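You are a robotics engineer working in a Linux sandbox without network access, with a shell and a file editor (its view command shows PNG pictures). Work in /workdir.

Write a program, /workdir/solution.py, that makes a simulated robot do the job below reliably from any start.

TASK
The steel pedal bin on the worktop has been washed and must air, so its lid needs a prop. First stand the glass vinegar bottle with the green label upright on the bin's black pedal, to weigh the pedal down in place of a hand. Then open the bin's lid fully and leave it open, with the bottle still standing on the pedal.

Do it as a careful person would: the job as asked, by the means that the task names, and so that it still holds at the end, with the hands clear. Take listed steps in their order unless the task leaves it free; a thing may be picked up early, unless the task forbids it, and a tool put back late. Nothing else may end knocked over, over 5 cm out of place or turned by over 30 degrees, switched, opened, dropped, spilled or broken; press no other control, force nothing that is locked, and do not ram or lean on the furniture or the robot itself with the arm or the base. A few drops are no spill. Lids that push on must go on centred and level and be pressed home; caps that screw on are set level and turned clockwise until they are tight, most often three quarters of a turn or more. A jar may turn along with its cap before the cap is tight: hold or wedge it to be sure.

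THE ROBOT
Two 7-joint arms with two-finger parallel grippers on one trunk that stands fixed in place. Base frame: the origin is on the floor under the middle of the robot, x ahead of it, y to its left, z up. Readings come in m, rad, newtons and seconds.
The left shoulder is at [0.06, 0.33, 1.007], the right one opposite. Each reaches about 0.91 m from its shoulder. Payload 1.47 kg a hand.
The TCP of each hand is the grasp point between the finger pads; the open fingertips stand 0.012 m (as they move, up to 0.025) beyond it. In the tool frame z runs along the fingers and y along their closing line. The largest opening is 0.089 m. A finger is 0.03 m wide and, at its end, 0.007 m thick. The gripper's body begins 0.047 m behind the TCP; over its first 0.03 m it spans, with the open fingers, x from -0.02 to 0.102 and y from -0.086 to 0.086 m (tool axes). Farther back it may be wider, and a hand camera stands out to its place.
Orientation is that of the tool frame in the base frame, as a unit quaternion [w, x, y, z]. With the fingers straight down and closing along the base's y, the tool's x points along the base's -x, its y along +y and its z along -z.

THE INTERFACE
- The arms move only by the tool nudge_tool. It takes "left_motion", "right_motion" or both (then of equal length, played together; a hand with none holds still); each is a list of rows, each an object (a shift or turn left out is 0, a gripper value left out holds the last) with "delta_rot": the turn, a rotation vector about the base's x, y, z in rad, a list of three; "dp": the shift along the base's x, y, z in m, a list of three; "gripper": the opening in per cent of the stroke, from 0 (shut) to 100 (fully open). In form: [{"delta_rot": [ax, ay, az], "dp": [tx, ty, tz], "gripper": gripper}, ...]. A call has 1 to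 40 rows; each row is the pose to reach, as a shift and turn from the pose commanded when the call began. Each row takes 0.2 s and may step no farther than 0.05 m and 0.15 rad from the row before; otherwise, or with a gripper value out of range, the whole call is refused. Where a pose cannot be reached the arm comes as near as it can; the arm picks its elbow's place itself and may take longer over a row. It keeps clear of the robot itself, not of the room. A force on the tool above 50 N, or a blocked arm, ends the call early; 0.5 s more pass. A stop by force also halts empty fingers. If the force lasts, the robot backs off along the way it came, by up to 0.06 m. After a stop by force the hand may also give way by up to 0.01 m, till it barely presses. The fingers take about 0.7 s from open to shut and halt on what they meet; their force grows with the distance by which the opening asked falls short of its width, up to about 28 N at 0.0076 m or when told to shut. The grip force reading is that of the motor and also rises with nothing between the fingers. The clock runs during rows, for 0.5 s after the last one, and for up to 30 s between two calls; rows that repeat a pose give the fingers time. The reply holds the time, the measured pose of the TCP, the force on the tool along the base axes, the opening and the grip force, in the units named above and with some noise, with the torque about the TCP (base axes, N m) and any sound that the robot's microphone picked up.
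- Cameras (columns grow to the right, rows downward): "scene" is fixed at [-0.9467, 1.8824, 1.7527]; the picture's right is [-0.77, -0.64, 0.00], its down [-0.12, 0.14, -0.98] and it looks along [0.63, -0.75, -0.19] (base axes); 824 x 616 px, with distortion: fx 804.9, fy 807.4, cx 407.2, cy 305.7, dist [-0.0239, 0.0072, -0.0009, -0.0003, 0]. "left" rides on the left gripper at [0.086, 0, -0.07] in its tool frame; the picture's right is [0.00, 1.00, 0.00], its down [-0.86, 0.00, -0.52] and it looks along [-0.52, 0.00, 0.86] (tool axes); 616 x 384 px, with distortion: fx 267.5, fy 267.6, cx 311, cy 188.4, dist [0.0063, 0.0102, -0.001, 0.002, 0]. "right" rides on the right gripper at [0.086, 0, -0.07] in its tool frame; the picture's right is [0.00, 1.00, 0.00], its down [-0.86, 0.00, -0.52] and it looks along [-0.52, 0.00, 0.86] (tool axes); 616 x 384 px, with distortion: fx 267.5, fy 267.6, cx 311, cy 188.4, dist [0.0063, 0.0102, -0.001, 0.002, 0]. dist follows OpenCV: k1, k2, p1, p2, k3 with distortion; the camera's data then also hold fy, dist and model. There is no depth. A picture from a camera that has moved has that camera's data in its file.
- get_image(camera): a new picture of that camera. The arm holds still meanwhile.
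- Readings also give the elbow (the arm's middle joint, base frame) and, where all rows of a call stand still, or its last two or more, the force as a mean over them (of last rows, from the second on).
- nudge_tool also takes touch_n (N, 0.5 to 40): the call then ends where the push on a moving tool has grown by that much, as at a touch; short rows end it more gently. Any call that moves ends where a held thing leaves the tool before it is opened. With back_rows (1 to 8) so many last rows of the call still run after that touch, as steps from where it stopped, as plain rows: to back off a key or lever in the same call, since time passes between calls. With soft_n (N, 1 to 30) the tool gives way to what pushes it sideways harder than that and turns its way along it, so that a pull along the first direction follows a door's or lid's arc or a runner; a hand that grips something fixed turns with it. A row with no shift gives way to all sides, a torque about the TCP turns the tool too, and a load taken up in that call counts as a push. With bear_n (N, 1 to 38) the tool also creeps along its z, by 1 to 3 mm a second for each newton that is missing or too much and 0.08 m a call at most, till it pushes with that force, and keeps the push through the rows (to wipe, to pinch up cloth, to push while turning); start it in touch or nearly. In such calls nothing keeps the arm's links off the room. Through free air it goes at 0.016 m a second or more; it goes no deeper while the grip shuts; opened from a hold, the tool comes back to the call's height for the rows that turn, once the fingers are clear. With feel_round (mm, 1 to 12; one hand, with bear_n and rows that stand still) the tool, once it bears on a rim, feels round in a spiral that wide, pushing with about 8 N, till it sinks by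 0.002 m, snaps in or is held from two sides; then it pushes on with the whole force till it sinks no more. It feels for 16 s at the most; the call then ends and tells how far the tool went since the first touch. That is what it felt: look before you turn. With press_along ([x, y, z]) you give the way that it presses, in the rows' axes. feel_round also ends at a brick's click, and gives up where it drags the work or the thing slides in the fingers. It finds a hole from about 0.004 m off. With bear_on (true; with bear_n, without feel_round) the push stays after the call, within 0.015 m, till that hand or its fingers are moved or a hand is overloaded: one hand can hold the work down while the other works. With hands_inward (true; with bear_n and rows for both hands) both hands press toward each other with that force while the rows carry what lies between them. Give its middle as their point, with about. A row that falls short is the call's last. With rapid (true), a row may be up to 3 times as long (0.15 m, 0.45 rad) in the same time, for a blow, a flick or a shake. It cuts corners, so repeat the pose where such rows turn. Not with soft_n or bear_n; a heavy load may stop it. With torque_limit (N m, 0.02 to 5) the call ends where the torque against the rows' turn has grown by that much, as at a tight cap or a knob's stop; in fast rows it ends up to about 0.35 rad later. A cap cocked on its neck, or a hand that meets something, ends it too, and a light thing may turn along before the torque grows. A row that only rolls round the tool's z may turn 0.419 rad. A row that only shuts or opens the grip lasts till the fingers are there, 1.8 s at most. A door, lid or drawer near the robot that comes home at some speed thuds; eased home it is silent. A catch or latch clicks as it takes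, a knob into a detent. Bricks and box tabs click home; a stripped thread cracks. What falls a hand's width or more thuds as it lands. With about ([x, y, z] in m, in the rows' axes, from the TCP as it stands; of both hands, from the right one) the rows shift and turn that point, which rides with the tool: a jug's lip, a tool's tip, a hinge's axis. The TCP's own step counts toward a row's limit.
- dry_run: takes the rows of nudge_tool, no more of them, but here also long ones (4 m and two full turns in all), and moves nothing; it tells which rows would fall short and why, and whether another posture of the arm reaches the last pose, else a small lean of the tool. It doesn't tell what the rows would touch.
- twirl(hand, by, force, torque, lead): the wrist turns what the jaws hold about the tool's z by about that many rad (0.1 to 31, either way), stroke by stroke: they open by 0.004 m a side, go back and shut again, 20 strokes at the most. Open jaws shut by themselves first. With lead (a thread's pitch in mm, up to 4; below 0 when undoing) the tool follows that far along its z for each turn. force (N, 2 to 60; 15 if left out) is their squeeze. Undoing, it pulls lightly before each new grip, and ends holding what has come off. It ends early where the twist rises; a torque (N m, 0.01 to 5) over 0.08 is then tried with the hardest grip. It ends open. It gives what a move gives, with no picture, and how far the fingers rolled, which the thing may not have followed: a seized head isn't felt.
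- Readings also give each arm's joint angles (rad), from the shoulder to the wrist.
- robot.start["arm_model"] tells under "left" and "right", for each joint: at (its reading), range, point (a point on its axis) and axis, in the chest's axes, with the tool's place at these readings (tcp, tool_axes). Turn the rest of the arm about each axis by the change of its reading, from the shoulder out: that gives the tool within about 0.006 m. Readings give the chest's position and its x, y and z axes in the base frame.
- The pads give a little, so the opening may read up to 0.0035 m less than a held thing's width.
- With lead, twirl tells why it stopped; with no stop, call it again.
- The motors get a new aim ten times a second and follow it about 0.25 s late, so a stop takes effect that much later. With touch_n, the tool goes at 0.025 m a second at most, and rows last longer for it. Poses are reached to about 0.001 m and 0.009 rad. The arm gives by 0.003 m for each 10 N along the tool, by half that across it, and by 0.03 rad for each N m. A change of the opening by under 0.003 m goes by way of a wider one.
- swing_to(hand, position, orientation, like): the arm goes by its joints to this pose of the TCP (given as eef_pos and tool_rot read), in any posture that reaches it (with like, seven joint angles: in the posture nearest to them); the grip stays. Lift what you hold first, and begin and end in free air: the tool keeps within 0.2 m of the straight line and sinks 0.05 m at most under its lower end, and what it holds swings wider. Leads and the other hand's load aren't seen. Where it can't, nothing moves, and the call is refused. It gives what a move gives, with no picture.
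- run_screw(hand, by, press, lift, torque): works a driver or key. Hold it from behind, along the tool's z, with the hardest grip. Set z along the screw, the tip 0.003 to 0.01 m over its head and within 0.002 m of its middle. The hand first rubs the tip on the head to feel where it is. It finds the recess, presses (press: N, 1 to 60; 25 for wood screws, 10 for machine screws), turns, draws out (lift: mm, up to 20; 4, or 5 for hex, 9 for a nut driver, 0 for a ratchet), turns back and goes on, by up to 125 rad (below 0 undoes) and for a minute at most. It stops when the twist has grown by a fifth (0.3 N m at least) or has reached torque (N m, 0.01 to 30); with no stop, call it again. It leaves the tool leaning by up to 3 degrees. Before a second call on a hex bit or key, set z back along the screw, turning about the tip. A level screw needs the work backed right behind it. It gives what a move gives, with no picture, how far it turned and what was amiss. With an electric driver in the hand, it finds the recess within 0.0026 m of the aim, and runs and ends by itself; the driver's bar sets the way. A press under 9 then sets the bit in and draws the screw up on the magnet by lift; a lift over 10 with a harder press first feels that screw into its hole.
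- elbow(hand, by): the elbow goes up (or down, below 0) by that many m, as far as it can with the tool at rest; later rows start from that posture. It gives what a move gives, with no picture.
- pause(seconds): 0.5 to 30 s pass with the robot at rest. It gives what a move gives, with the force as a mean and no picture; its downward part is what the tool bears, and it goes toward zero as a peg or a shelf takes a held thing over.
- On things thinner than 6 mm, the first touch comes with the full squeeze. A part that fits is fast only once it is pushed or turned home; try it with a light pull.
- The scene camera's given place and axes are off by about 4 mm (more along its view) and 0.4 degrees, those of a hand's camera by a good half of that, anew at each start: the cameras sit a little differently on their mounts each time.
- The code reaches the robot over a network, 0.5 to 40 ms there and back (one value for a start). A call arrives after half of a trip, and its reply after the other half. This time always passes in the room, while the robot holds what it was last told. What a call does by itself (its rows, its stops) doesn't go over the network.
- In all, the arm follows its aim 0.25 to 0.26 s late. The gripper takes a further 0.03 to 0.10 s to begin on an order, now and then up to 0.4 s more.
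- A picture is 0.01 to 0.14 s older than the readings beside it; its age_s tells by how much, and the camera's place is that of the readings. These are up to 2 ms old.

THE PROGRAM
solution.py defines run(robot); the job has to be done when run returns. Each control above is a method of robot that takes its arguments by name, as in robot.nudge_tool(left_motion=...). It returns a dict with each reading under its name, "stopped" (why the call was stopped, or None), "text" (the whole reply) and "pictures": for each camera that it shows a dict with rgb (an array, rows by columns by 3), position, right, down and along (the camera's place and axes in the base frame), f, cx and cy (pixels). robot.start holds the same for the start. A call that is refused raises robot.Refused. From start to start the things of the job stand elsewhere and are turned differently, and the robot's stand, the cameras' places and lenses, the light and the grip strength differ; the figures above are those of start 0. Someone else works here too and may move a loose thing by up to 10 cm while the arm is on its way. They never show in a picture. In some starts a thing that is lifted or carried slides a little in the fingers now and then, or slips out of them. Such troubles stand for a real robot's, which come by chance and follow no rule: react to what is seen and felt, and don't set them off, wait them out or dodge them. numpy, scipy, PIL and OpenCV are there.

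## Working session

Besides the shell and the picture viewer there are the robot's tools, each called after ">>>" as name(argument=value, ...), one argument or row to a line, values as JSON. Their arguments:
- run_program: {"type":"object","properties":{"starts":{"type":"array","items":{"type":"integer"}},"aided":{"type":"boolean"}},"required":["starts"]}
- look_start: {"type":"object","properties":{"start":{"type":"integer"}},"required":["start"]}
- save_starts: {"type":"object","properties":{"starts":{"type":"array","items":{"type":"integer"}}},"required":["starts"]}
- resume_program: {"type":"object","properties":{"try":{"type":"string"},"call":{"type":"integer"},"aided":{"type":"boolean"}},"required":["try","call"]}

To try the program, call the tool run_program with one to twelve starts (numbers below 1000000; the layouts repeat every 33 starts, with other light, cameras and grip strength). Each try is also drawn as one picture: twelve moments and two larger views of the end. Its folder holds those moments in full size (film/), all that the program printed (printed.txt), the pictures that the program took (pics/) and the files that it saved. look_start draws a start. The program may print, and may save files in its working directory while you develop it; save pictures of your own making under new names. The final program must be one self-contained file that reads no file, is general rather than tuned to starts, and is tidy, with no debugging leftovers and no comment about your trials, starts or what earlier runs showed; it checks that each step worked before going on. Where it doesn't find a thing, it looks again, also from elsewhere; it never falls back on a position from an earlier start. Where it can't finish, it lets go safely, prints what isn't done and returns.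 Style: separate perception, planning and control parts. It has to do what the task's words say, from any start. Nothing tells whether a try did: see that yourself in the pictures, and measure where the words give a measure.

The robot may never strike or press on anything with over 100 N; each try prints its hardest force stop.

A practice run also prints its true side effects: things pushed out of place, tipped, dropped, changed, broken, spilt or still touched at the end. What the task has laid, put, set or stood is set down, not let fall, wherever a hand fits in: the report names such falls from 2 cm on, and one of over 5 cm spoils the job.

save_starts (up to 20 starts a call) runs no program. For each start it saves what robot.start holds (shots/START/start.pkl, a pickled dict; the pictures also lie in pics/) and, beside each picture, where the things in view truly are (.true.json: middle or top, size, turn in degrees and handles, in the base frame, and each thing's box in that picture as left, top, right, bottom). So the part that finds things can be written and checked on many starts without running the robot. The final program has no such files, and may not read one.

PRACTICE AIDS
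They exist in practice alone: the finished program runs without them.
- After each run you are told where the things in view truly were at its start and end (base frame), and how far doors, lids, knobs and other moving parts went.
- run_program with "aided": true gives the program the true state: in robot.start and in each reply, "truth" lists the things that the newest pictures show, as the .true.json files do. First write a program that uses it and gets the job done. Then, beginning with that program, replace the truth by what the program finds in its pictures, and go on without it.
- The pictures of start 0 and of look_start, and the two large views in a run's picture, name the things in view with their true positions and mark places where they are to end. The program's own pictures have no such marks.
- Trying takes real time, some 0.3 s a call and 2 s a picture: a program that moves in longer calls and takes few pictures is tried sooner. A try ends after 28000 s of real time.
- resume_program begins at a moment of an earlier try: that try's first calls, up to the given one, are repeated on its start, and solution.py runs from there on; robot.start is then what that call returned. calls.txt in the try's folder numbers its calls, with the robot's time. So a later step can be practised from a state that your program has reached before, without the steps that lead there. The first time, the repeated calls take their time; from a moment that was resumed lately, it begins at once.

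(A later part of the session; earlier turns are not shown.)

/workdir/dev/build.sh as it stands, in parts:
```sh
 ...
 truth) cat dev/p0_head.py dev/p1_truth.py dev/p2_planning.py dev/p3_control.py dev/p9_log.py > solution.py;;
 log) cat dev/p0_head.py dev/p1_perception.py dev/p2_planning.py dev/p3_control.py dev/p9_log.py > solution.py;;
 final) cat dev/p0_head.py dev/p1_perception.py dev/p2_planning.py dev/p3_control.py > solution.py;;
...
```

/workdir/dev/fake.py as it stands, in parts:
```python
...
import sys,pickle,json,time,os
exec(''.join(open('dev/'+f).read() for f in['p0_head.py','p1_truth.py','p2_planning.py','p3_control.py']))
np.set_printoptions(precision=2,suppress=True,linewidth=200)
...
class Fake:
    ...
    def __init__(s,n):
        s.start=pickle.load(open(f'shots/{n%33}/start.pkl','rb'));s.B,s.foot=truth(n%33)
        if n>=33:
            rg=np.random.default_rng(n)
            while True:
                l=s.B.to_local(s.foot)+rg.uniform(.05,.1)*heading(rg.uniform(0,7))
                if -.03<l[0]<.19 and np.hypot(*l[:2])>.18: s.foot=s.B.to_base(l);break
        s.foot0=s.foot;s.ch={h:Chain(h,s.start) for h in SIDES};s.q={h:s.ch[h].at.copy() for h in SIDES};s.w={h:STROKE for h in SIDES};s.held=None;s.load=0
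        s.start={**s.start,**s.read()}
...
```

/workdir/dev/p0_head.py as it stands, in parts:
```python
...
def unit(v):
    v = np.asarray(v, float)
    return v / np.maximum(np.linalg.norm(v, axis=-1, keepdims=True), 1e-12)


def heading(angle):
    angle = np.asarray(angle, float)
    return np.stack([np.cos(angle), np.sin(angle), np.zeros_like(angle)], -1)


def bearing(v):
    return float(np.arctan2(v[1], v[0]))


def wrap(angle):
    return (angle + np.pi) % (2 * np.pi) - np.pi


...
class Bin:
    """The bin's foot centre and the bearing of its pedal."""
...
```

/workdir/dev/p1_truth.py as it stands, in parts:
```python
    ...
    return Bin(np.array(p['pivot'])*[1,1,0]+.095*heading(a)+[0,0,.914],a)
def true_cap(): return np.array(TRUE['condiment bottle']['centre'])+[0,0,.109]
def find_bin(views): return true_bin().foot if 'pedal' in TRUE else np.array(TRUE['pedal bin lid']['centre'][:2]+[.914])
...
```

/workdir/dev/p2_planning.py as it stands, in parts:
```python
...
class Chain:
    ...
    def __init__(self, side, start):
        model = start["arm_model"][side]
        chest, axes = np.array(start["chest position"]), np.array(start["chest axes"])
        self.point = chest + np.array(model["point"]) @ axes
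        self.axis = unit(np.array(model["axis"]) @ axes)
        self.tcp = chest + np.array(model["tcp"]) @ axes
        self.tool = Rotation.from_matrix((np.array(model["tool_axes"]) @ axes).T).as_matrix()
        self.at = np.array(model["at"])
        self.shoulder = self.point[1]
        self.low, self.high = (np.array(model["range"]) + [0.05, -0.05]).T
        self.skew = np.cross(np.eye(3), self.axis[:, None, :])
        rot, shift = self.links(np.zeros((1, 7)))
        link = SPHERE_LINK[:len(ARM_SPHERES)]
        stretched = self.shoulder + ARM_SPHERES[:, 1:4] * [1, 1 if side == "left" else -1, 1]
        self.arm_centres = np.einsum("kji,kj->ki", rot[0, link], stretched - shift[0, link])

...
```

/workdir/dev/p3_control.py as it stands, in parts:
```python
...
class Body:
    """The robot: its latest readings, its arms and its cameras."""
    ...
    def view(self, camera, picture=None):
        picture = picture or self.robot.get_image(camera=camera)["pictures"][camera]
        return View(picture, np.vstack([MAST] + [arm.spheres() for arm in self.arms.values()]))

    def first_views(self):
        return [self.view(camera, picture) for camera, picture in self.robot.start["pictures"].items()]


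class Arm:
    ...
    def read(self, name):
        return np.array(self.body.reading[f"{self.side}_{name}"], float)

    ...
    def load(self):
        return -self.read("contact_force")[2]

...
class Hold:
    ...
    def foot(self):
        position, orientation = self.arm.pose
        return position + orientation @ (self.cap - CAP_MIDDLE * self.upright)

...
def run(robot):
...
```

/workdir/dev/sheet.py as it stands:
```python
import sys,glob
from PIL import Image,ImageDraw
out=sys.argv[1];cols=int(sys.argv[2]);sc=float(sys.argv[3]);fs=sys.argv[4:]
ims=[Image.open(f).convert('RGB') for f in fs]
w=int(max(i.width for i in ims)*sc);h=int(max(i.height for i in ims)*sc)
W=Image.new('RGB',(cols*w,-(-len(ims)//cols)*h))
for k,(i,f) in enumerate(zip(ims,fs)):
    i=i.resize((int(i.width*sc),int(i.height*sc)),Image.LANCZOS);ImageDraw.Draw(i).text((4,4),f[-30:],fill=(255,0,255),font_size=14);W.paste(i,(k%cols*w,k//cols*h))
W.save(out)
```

View /workdir/pics/sc_a.png

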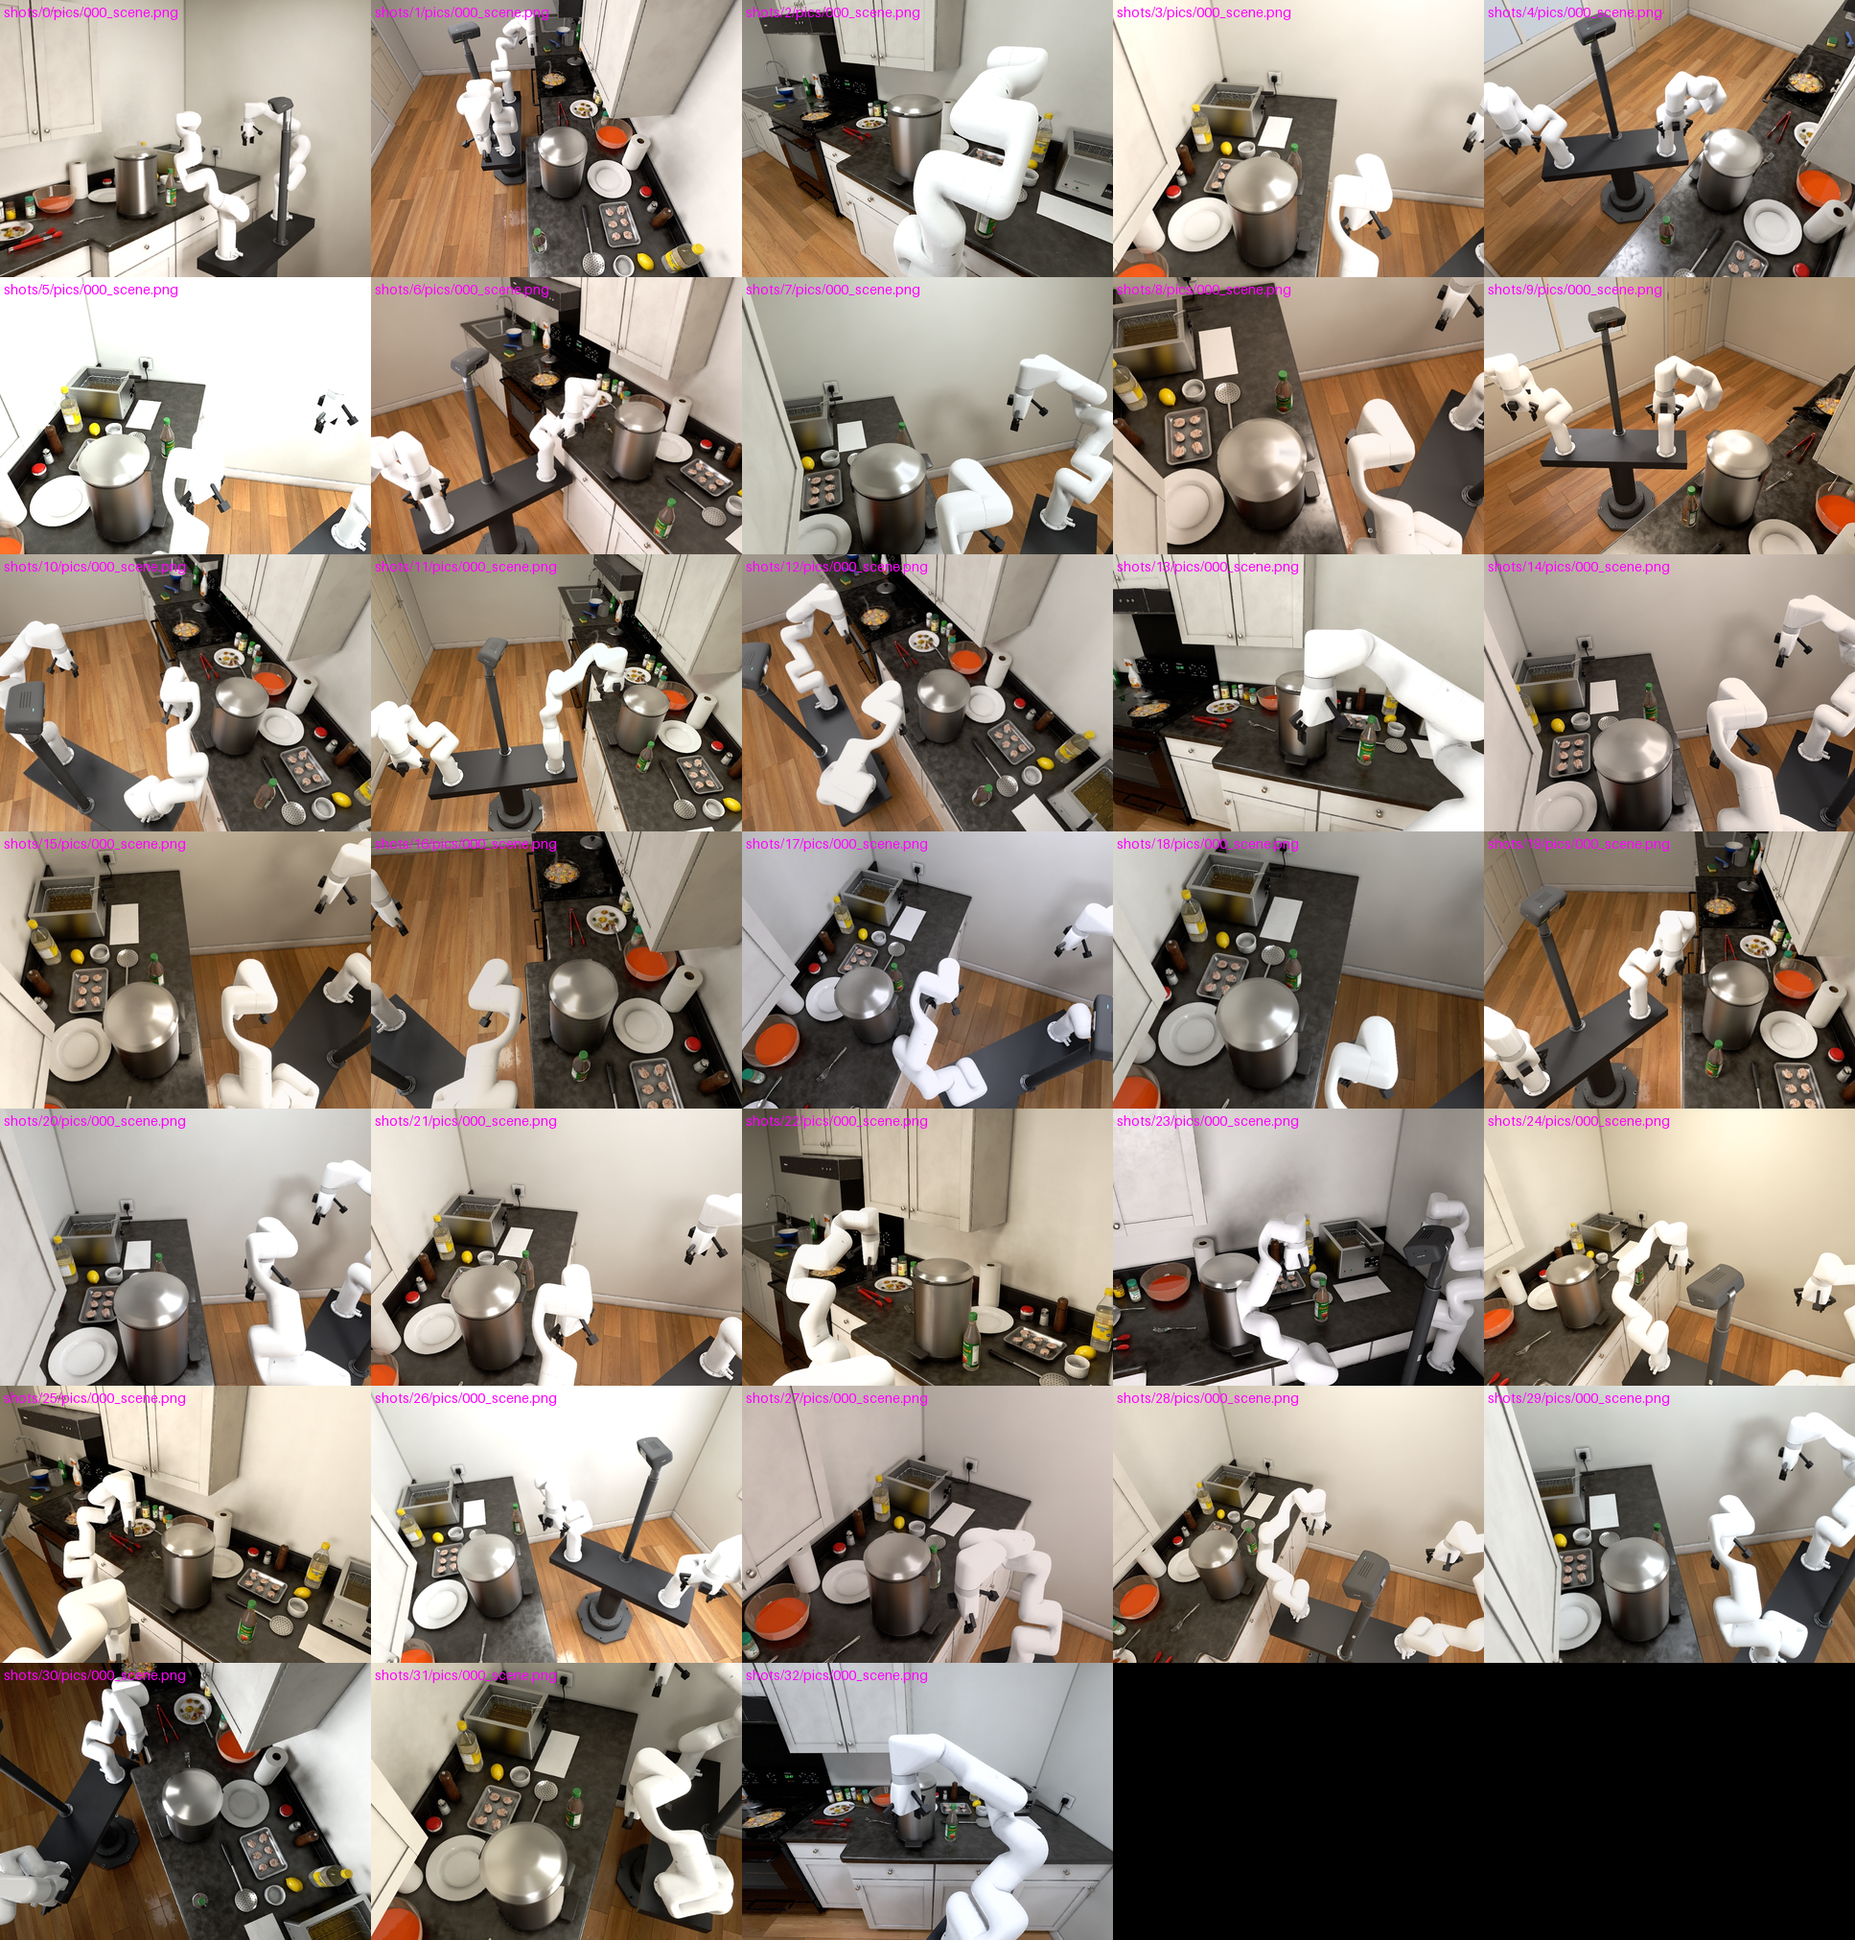

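>>> save_starts(
  starts=[33,34,35,36,37,38,39,40,41,42,43,44,45,46,47,48,49,50,51,52],
)

```text
shots/33: start.pkl, pics/000_scene.true.json, pics/000_right.true.json, pics/000_left.true.json
shots/34: start.pkl, pics/000_scene.true.json, pics/000_right.true.json, pics/000_left.true.json
shots/35: start.pkl, pics/000_scene.true.json, pics/000_right.true.json, pics/000_left.true.json
shots/36: start.pkl, pics/000_scene.true.json, pics/000_right.true.json, pics/000_left.true.json
shots/37: start.pkl, pics/000_scene.true.json, pics/000_right.true.json, pics/000_left.true.json
shots/38: start.pkl, pics/000_scene.true.json, pics/000_right.true.json, pics/000_left.true.json
shots/39: start.pkl, pics/000_scene.true.json, pics/000_right.true.json, pics/000_left.true.json
shots/40: start.pkl, pics/000_scene.true.json, pics/000_right.true.json, pics/000_left.true.json
shots/41: start.pkl, pics/000_scene.true.json, pics/000_right.true.json, pics/000_left.true.json
shots/42: start.pkl, pics/000_scene.true.json, pics/000_right.true.json, pics/000_left.true.json
shots/43: start.pkl, pics/000_scene.true.json, pics/000_right.true.json, pics/000_left.true.json
shots/44: start.pkl, pics/000_scene.true.json, pics/000_right.true.json, pics/000_left.true.json
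shots/45: start.pkl, pics/000_scene.true.json, pics/000_right.true.json, pics/000_left.true.json
shots/46: start.pkl, pics/000_scene.true.json, pics/000_right.true.json, pics/000_left.true.json
shots/47: start.pkl, pics/000_scene.true.json, pics/000_right.true.json, pics/000_left.true.json
shots/48: start.pkl, pics/000_scene.true.json, pics/000_right.true.json, pics/000_left.true.json
shots/49: start.pkl, pics/000_scene.true.json, pics/000_right.true.json, pics/000_left.true.json
shots/50: start.pkl, pics/000_scene.true.json, pics/000_right.true.json, pics/000_left.true.json
shots/51: start.pkl, pics/000_scene.true.json, pics/000_right.true.json, pics/000_left.true.json
shots/52: start.pkl, pics/000_scene.true.json, pics/000_right.true.json, pics/000_left.true.json
```

>>> save_starts(
  starts=[53,54,55,56,57,58,59,60,61,62,63,64,65,68,79,89,98,101,112,131],
)

```text
shots/53: start.pkl, pics/000_scene.true.json, pics/000_right.true.json, pics/000_left.true.json
shots/54: start.pkl, pics/000_scene.true.json, pics/000_right.true.json, pics/000_left.true.json
shots/55: start.pkl, pics/000_scene.true.json, pics/000_right.true.json, pics/000_left.true.json
shots/56: start.pkl, pics/000_scene.true.json, pics/000_right.true.json, pics/000_left.true.json
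shots/57: start.pkl, pics/000_scene.true.json, pics/000_right.true.json, pics/000_left.true.json
shots/58: start.pkl, pics/000_scene.true.json, pics/000_right.true.json, pics/000_left.true.json
shots/59: start.pkl, pics/000_scene.true.json, pics/000_right.true.json, pics/000_left.true.json
shots/60: start.pkl, pics/000_scene.true.json, pics/000_right.true.json, pics/000_left.true.json
shots/61: start.pkl, pics/000_scene.true.json, pics/000_right.true.json, pics/000_left.true.json
shots/62: start.pkl, pics/000_scene.true.json, pics/000_right.true.json, pics/000_left.true.json
shots/63: start.pkl, pics/000_scene.true.json, pics/000_right.true.json, pics/000_left.true.json
shots/64: start.pkl, pics/000_scene.true.json, pics/000_right.true.json, pics/000_left.true.json
shots/65: start.pkl, pics/000_scene.true.json, pics/000_right.true.json, pics/000_left.true.json
shots/68: start.pkl, pics/000_scene.true.json, pics/000_right.true.json, pics/000_left.true.json
shots/79: start.pkl, pics/000_scene.true.json, pics/000_right.true.json, pics/000_left.true.json
shots/89: start.pkl, pics/000_scene.true.json, pics/000_right.true.json, pics/000_left.true.json
shots/98: start.pkl, pics/000_scene.true.json, pics/000_right.true.json, pics/000_left.true.json
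shots/101: start.pkl, pics/000_scene.true.json, pics/000_right.true.json, pics/000_left.true.json
shots/112: start.pkl, pics/000_scene.true.json, pics/000_right.true.json, pics/000_left.true.json
shots/131: start.pkl, pics/000_scene.true.json, pics/000_right.true.json, pics/000_left.true.json
```

```bash
cd /workdir; python3 dev/sheet.py pics/sc_b.png 6 0.38 $(for i in $(seq 33 65) 68 79 89 98 101 112 131; do ls shots/$i/pics/*scene.png; done)
```

```text
(no output)
```

View /workdir/pics/sc_b.png

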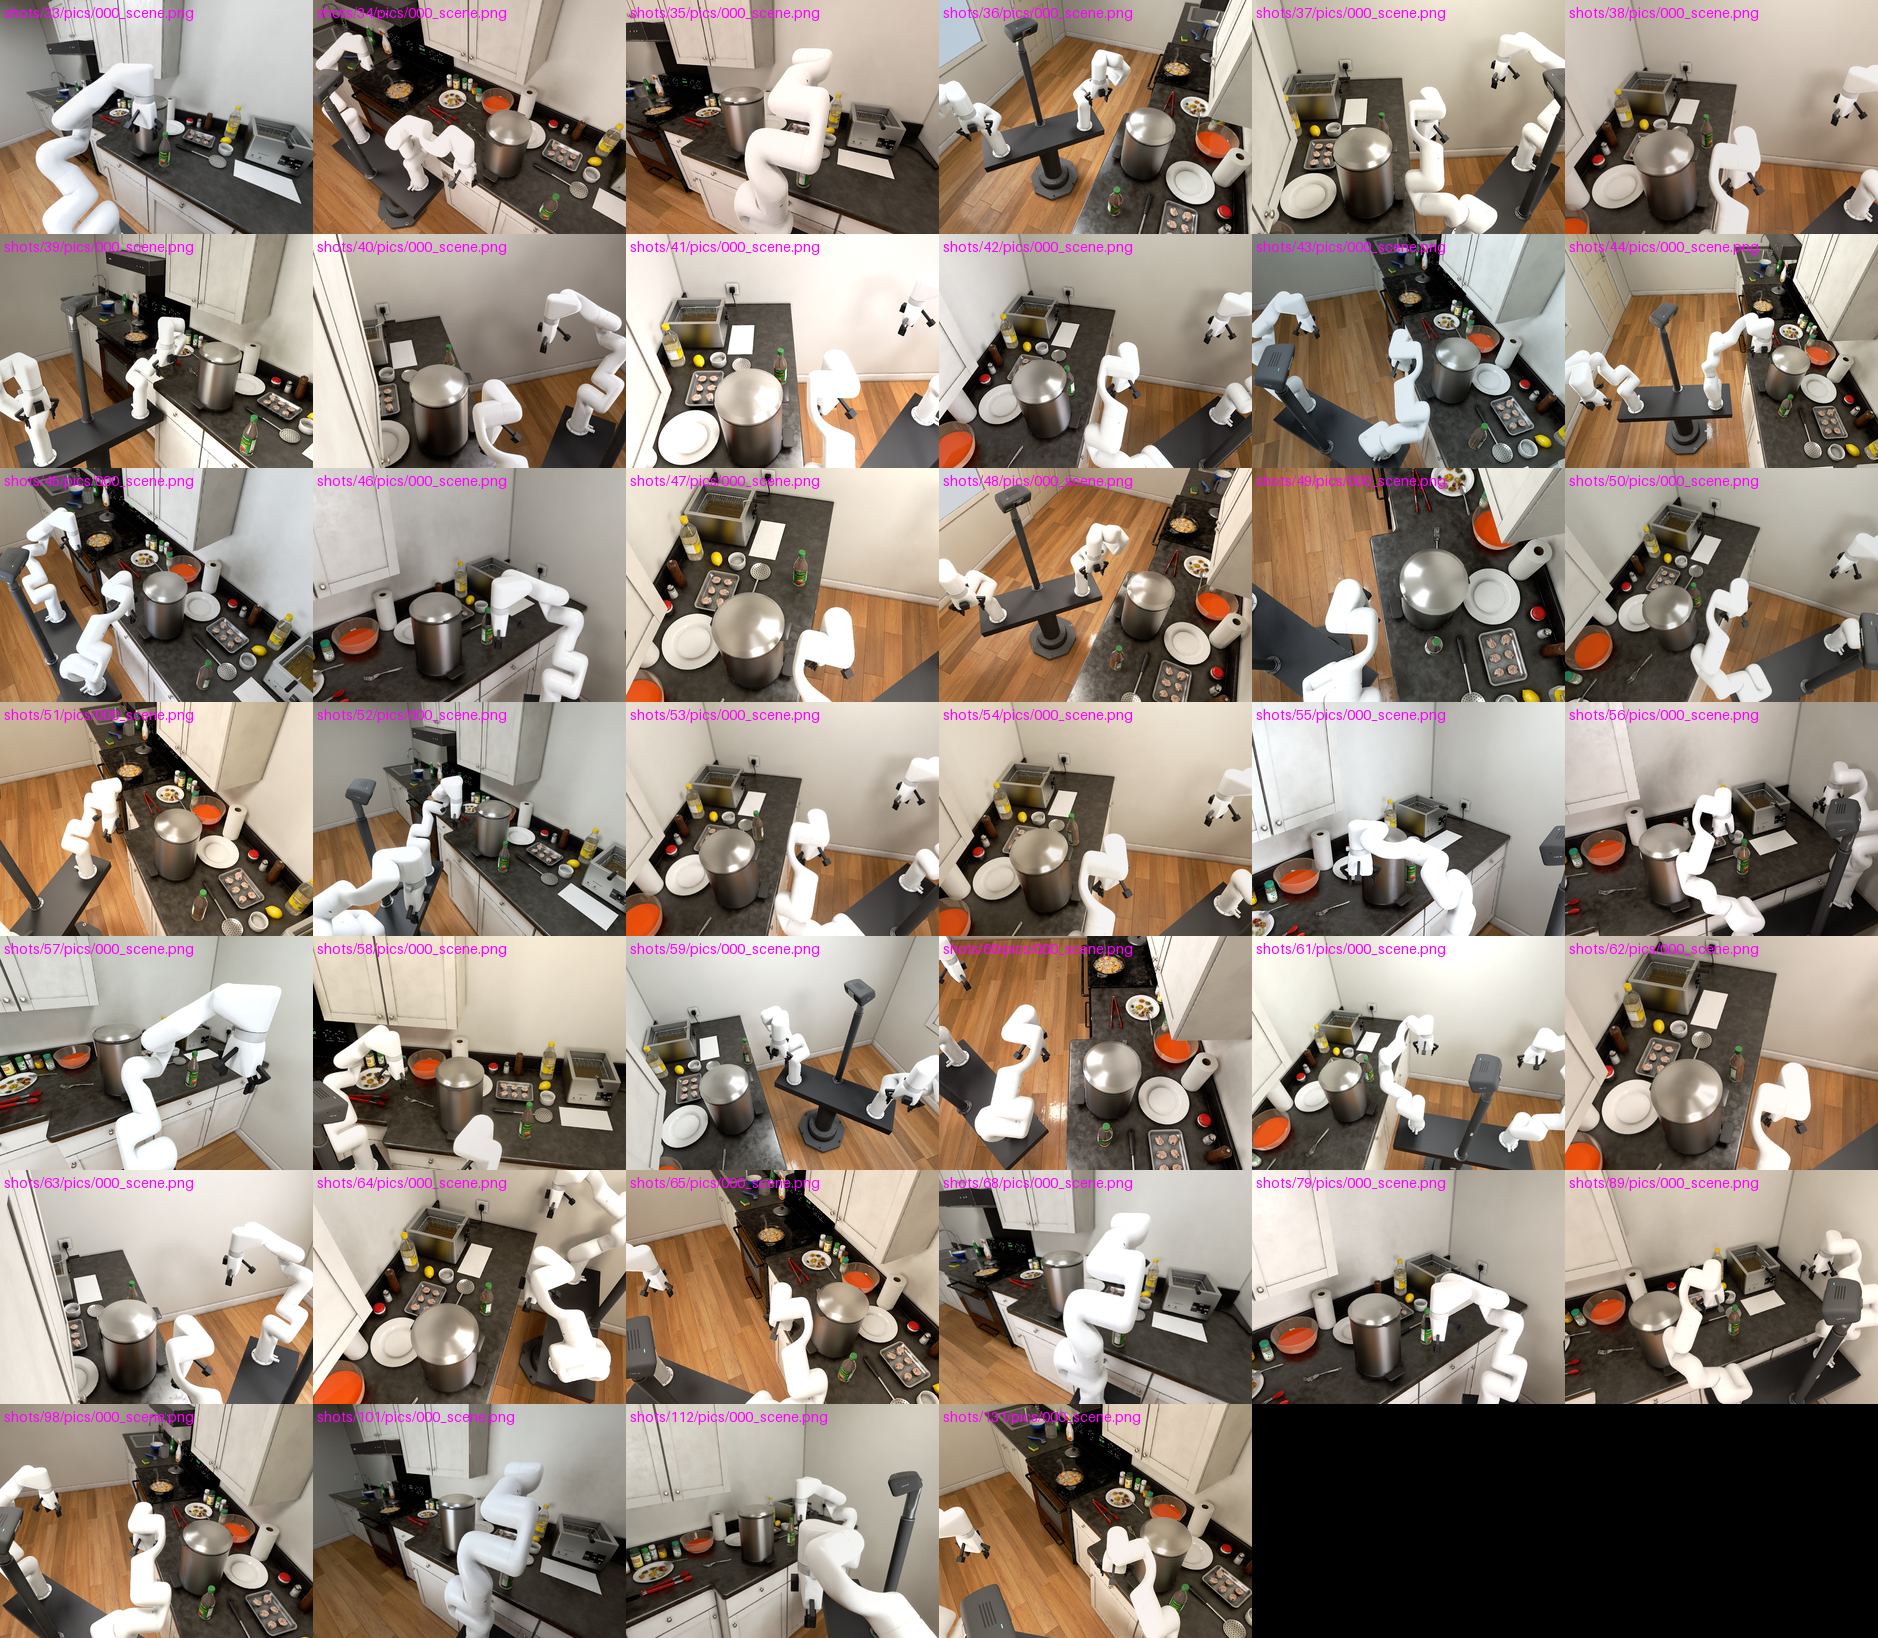

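```bash
cd /workdir; cat > dev/data.py <<'E'
import json,pickle,glob,os,sys,numpy as np
from PIL import Image
sys.path.insert(0,'/workdir/dev')
def module(parts=('p0_head','p1_perception','p2_planning','p3_control')):
    import types
    m=types.ModuleType('sol');sys.modules['sol']=m
    for p in parts:
        f='/workdir/dev/%s.py'%p;exec(compile(open(f).read(),f,'exec'),m.__dict__)
    return m
def pic(f):
    c=json.load(open(f.replace('.png','.json')));c['rgb']=np.array(Image.open(f).convert('RGB'))
    for k in('position','right','down','along'): c[k]=np.array(c[k])
    return c
def note(T,l):
    for t in l or []:
        if t['name']=='lid' and (abs(t['size'][0]-.032)>.002 or abs(t['size'][2]-.018)>.003): continue
        if t['name']=='condiment bottle' and abs(t['size'][2]-.233)>.003: continue
        T[t['name']]=t
def true_bin(S,T):
    p=T['pedal'];f=S.unit((np.array(p['centre'])-p['pivot'])*[1,1,0]);c=np.cross(p['axis'],S.UP);a=S.bearing(c*np.sign(c@f))
    a=np.round(a/(np.pi/4))*np.pi/4 if abs(S.wrap(4*a*2))/8<.012 else a
    return S.Bin(np.array(p['pivot'])*[1,1,0]+.095*S.heading(a)+[0,0,.914],a)
_L={}
def layout_truth(n):
    if not _L:
        for d in glob.glob('/workdir/shots/*'):
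            T=_L.setdefault(int(d.split('/')[-1])%33,{})
            for f in glob.glob(d+'/pics/*.true.json'):
                j=json.load(open(f));note(T,j if isinstance(j,list) else j.get('things'))
    return _L[n%33]
class R:
    def __init__(s,start): s.start=start
def shot(S,n):
    st=pickle.load(open('/workdir/shots/%d/start.pkl'%n,'rb'))
    b=S.Body(R(st));return b,dict(zip(st['pictures'],b.first_views())),layout_truth(n)
SHOTS=sorted(int(d.split('/')[-1]) for d in glob.glob('/workdir/shots/*'))
def run_views(S,d,want=None):
    st=pickle.load(open(d+'/start.pkl','rb'));st['pictures']={c:pic(d+'/pics/000_%s.png'%c) for c in('scene','left','right')}
    b=S.Body(R(st));first=b.first_views() if want is None or want('first',0) else None
    fs=[f for f in sorted(glob.glob(d+'/pics/*.png')) if not os.path.basename(f).startswith('000')]
    out=[]
    for k,(f,v) in enumerate(zip(fs,json.load(open(d+'/views.json')))):
        if want and not want(v['step'],k): continue
        b.reading=v['reading'];v['file']=f;v['view']=b.view(v['camera'],pic(f));v['k']=k
        v['pose']=b.arms[v['camera']].pose if v['camera']!='scene' else None
        out.append(v)
    return b,first,out
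E
python3 - <<'E'
import sys;sys.path.insert(0,'dev')
from data import *
S=module(('p0_head','p1_truth','p2_planning','p3_control'))
fs=[]
for n in range(33):
    T=layout_truth(n);B=true_bin(S,T);print(n,B.foot[:2].round(3),round(np.degrees(B.front)),end=' | ')
    fs.append('shots/%d/pics/000_%s.png'%(n,'left' if B.foot[1]>0 else 'right'))
import subprocess;subprocess.run(['python3','dev/sheet.py','pics/h0.png','6','0.5']+fs)
E
```

```text
0 [0.59 0.5 ] 180 | 1 [ 0.44 -0.75] 180 | 2 [ 0.45 -0.74] 90 | 3 [0.63  0.488] -135 | 4 [0.488 0.559] -135 | 5 [0.63  0.488] -135 | 6 [0.4  0.69] -90 | 7 [0.63  0.205] -135 | 8 [0.559 0.488] -135 | 9 [0.559 0.63 ] -135 | 10 [ 0.559 -0.559] 135 | 11 [0.05 0.84] -90 | 12 [ 0.59 -0.3 ] 180 | 13 [ 0.63  -0.488] 135 | 14 [0.559 0.488] -135 | 15 [0.559 0.559] -135 | 16 [ 0.559 -0.488] 135 | 17 [0.488 0.63 ] -135 | 18 [0.63  0.488] -135 | 19 [0.559 0.488] -135 | 20 [0.559 0.63 ] -135 | 21 [0.63  0.488] -135 | 22 [0.488 0.63 ] -135 | 23 [0.39 0.6 ] 180 | 24 [0.05 0.84] -90 | 25 [0.594 0.17 ] -135 | 26 [ 0.63  -0.488] 135 | 27 [ 0.488 -0.63 ] 135 | 28 [0.   0.79] -90 | 29 [0.559 0.559] -135 | 30 [0.63  0.205] -135 | 31 [0.59 0.6 ] 180 | 32 [ 0.559 -0.559] 135 | 
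```

View /workdir/pics/h0.png

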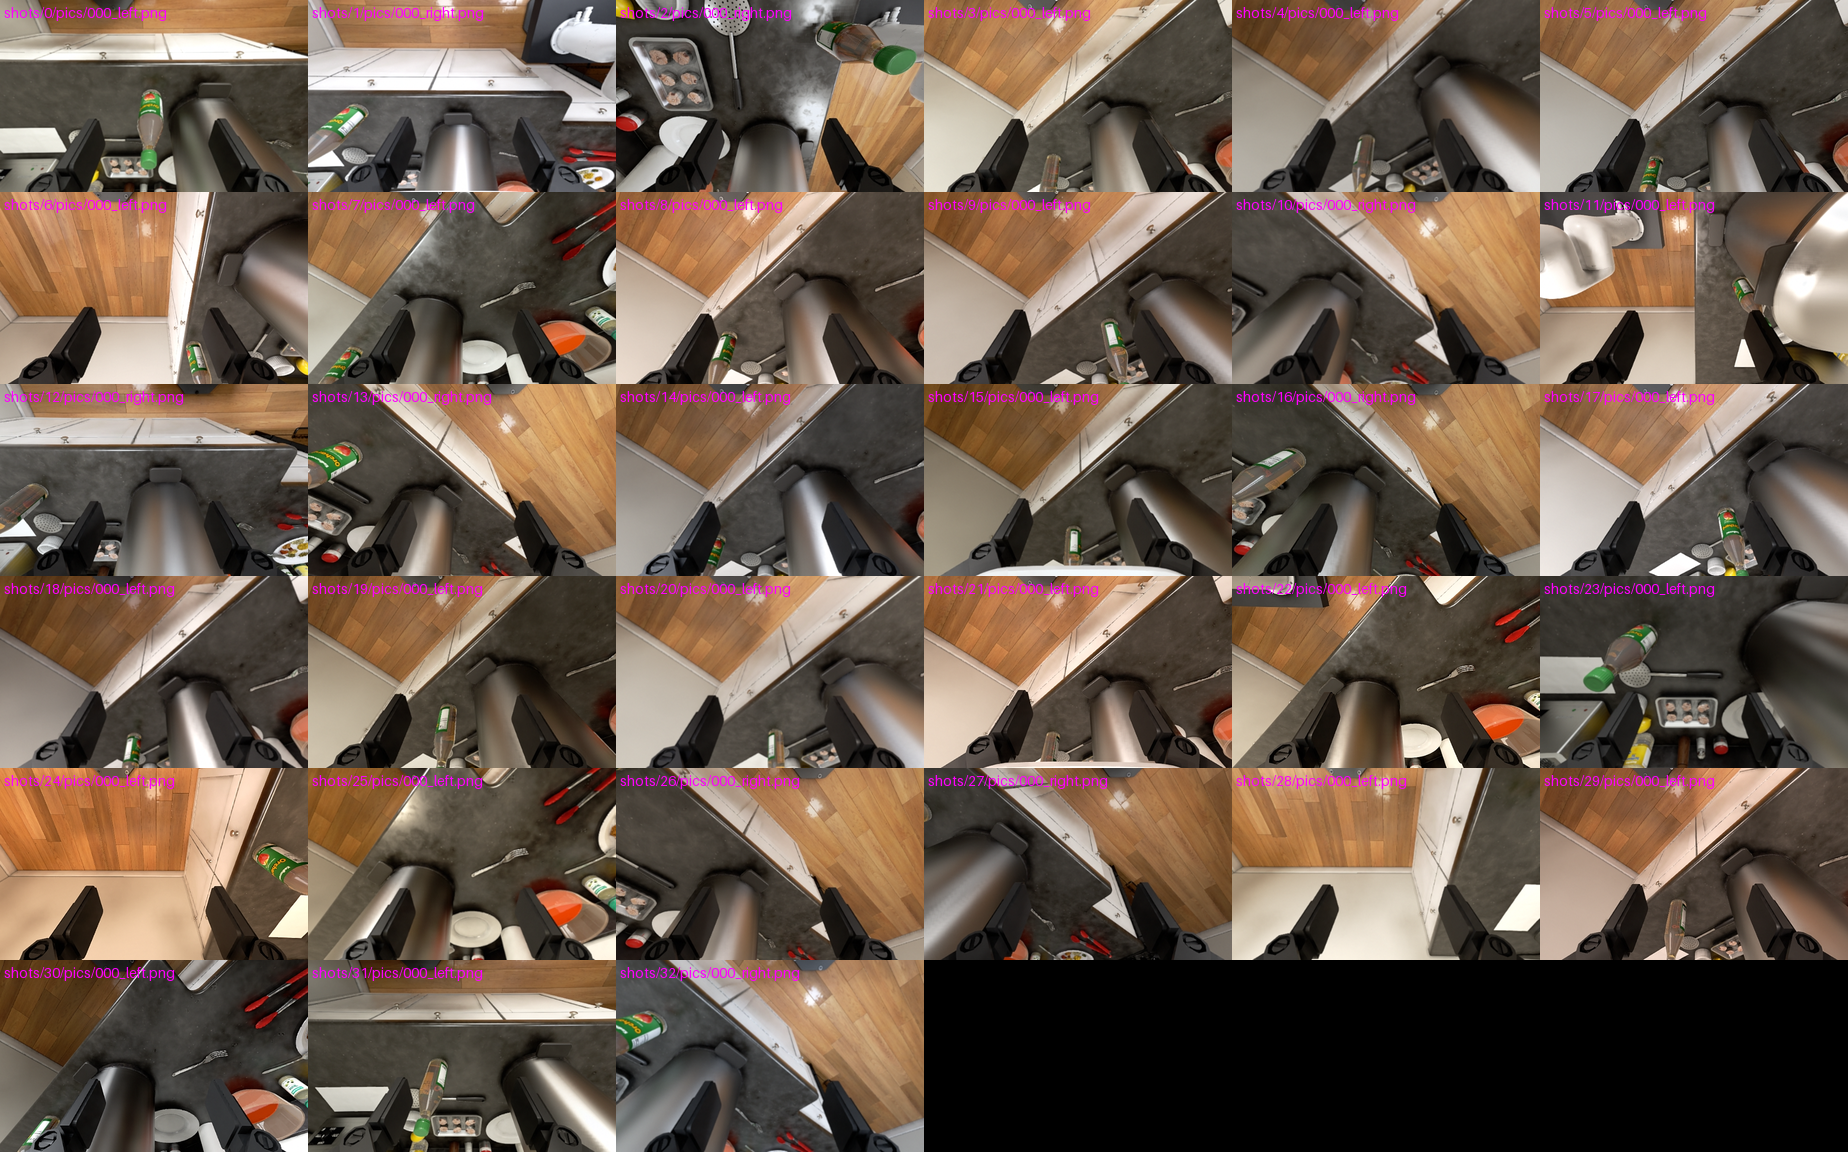

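```bash
cd /workdir; python3 - <<'E'
from PIL import Image
import numpy as np
def g(f,b,s=3):
    a=np.array(Image.open(f).convert('RGB').crop(b))/255.
    return Image.fromarray((a**0.6*255).astype('uint8')).resize(((b[2]-b[0])*s,(b[3]-b[1])*s),Image.BICUBIC)
W=Image.new('RGB',(1800,1500))
W.paste(g('runs/013_start15/pics/003_left.png',(170,70,470,384)),(0,0))
W.paste(g('runs/013_start16/pics/003_right.png',(170,70,470,384)),(900,0))
W.paste(g('runs/013_start10/pics/042_right.png',(170,200,470,384)),(0,945))
W.paste(g('shots/11/pics/000_left.png',(316,0,616,184)),(900,945))
W.save('pics/z.png')
E
```

```text
(no output)
```

View /workdir/pics/z.png

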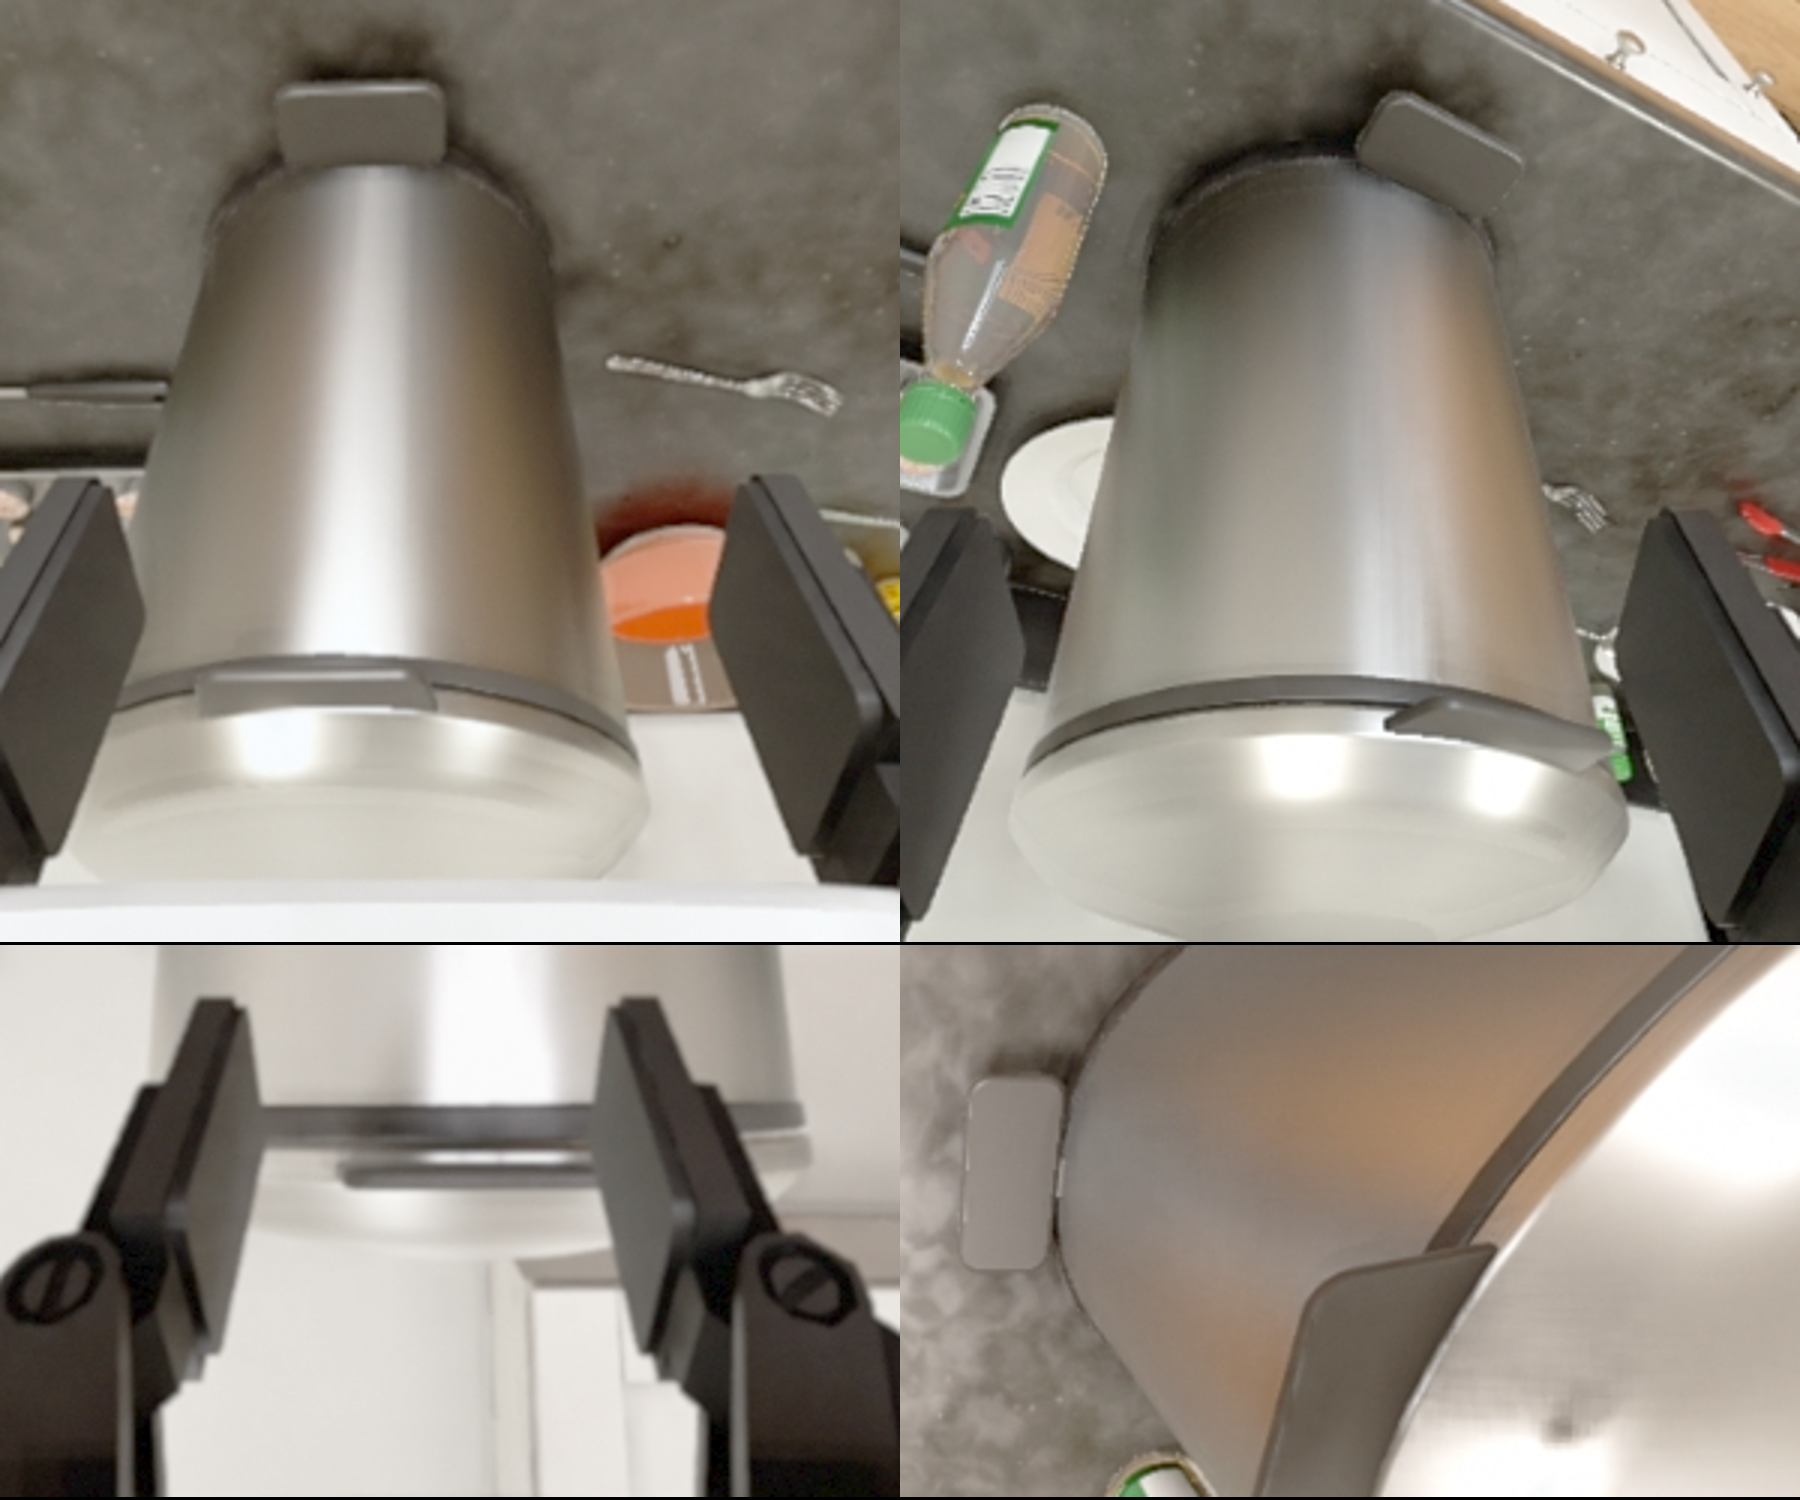

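```bash
cd /workdir; python3 - <<'E'
import sys;sys.path.insert(0,'dev')
from data import *
S=module(('p0_head','p1_truth','p2_planning','p3_control'))
for d in sorted(glob.glob('runs/01[23]*')):
    V=json.load(open(d+'/views.json'));n=int(d.split('start')[1]);T=layout_truth(n)
    b0=np.array(T['condiment bottle']['centre']);p0=np.array(T['pedal']['pivot'])
    pre=[v for v in V if 'check' not in v['step'] and ('pick' in v['step'] or 'look_at' in v['step']) and 'open' not in v['step']]
    held=[v for v in V if 'check' in v['step']]
    rel=[]
    for v in held:
        r=v['reading'];R=S.Rotation.from_quat(np.roll(r[v['camera']+'_tool_rot'],-1)).as_matrix()
        k=v['known'];rel.append((np.array(k['lid']['centre'])-r[v['camera']+'_eef_pos'])@R)
    rel=np.array(rel)
    print(d[5:],'moved',max(np.linalg.norm(np.array(v['known']['condiment bottle']['centre'])-b0) for v in pre).round(3),'bin',max(np.linalg.norm(np.array(v['known']['pedal']['pivot'])-p0) for v in V).round(3),'slide',np.ptp(rel,axis=0).round(4) if len(rel) else '','tilt',[v['known']['condiment bottle']['tilt'] for v in held])
E
```

```text
012_start1 moved 0.0 bin 0.0 slide  tilt []
012_start10 moved 0.0 bin 0.0 slide [0.0008 0.0009 0.0013] tilt [0, 0, 0, 3, 3]
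012_start11 moved 0.0 bin 0.0 slide [0.0006 0.0009 0.0008] tilt [0, 0, 0, 2, 2]
012_start12 moved 0.0 bin 0.0 slide [0.001  0.0006 0.0011] tilt [0, 0, 1, 3, 3]
012_start2 moved 0.0 bin 0.0 slide [0.0011 0.0006 0.0007] tilt [0, 0, 0, 2, 3]
012_start3 moved 0.0 bin 0.0 slide [0.0009 0.0009 0.0008] tilt [0, 0, 0, 2, 3]
012_start4 moved 0.0 bin 0.0 slide [0.0012 0.0007 0.0004] tilt [0, 0, 0, 2, 2]
012_start5 moved 0.0 bin 0.0 slide [0.0007 0.001  0.0005] tilt [0, 1, 1, 3, 3]
012_start6 moved 0.0 bin 0.0 slide  tilt []
012_start7 moved 0.0 bin 0.0 slide  tilt []
012_start8 moved 0.0 bin 0.0 slide [0.0008 0.0011 0.0009] tilt [0, 0, 0, 2, 3]
012_start9 moved 0.0 bin 0.0 slide [0.0007 0.0008 0.0007] tilt [0, 0, 0, 2, 3]
013_start1 moved 0.0 bin 0.0 slide [0.0006 0.0005 0.0005] tilt [0, 0, 0, 0, 0]
013_start10 moved 0.0 bin 0.0 slide [0.0006 0.0009 0.0008] tilt [0, 1, 0, 0, 1]
013_start13 moved 0.0 bin 0.0 slide [0.001  0.0003 0.0009] tilt [0, 0, 1, 1, 0]
013_start14 moved 0.0 bin 0.0 slide [0.0007 0.0007 0.0007] tilt [0, 0, 0, 0, 0]
013_start15 moved 0.0 bin 0.0 slide [0.0005 0.0006 0.0006] tilt [0, 0, 0, 1, 1]
013_start16 moved 0.0 bin 0.0 slide [0.0008 0.0014 0.0012] tilt [0, 0, 0, 0, 0]
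013_start17 moved 0.0 bin 0.0 slide [0.0008 0.0012 0.0005] tilt [0, 0, 0, 0, 0]
013_start18 moved 0.0 bin 0.0 slide [0.0008 0.0007 0.001 ] tilt [0, 0, 0, 0, 0]
013_start6 moved 0.0 bin 0.0 slide [0.0009 0.001  0.0003] tilt [0, 1, 0, 0, 0]
013_start7 moved 0.0 bin 0.0 slide [0.0003 0.0005 0.001 ] tilt [0, 1, 1, 0, 0]
```

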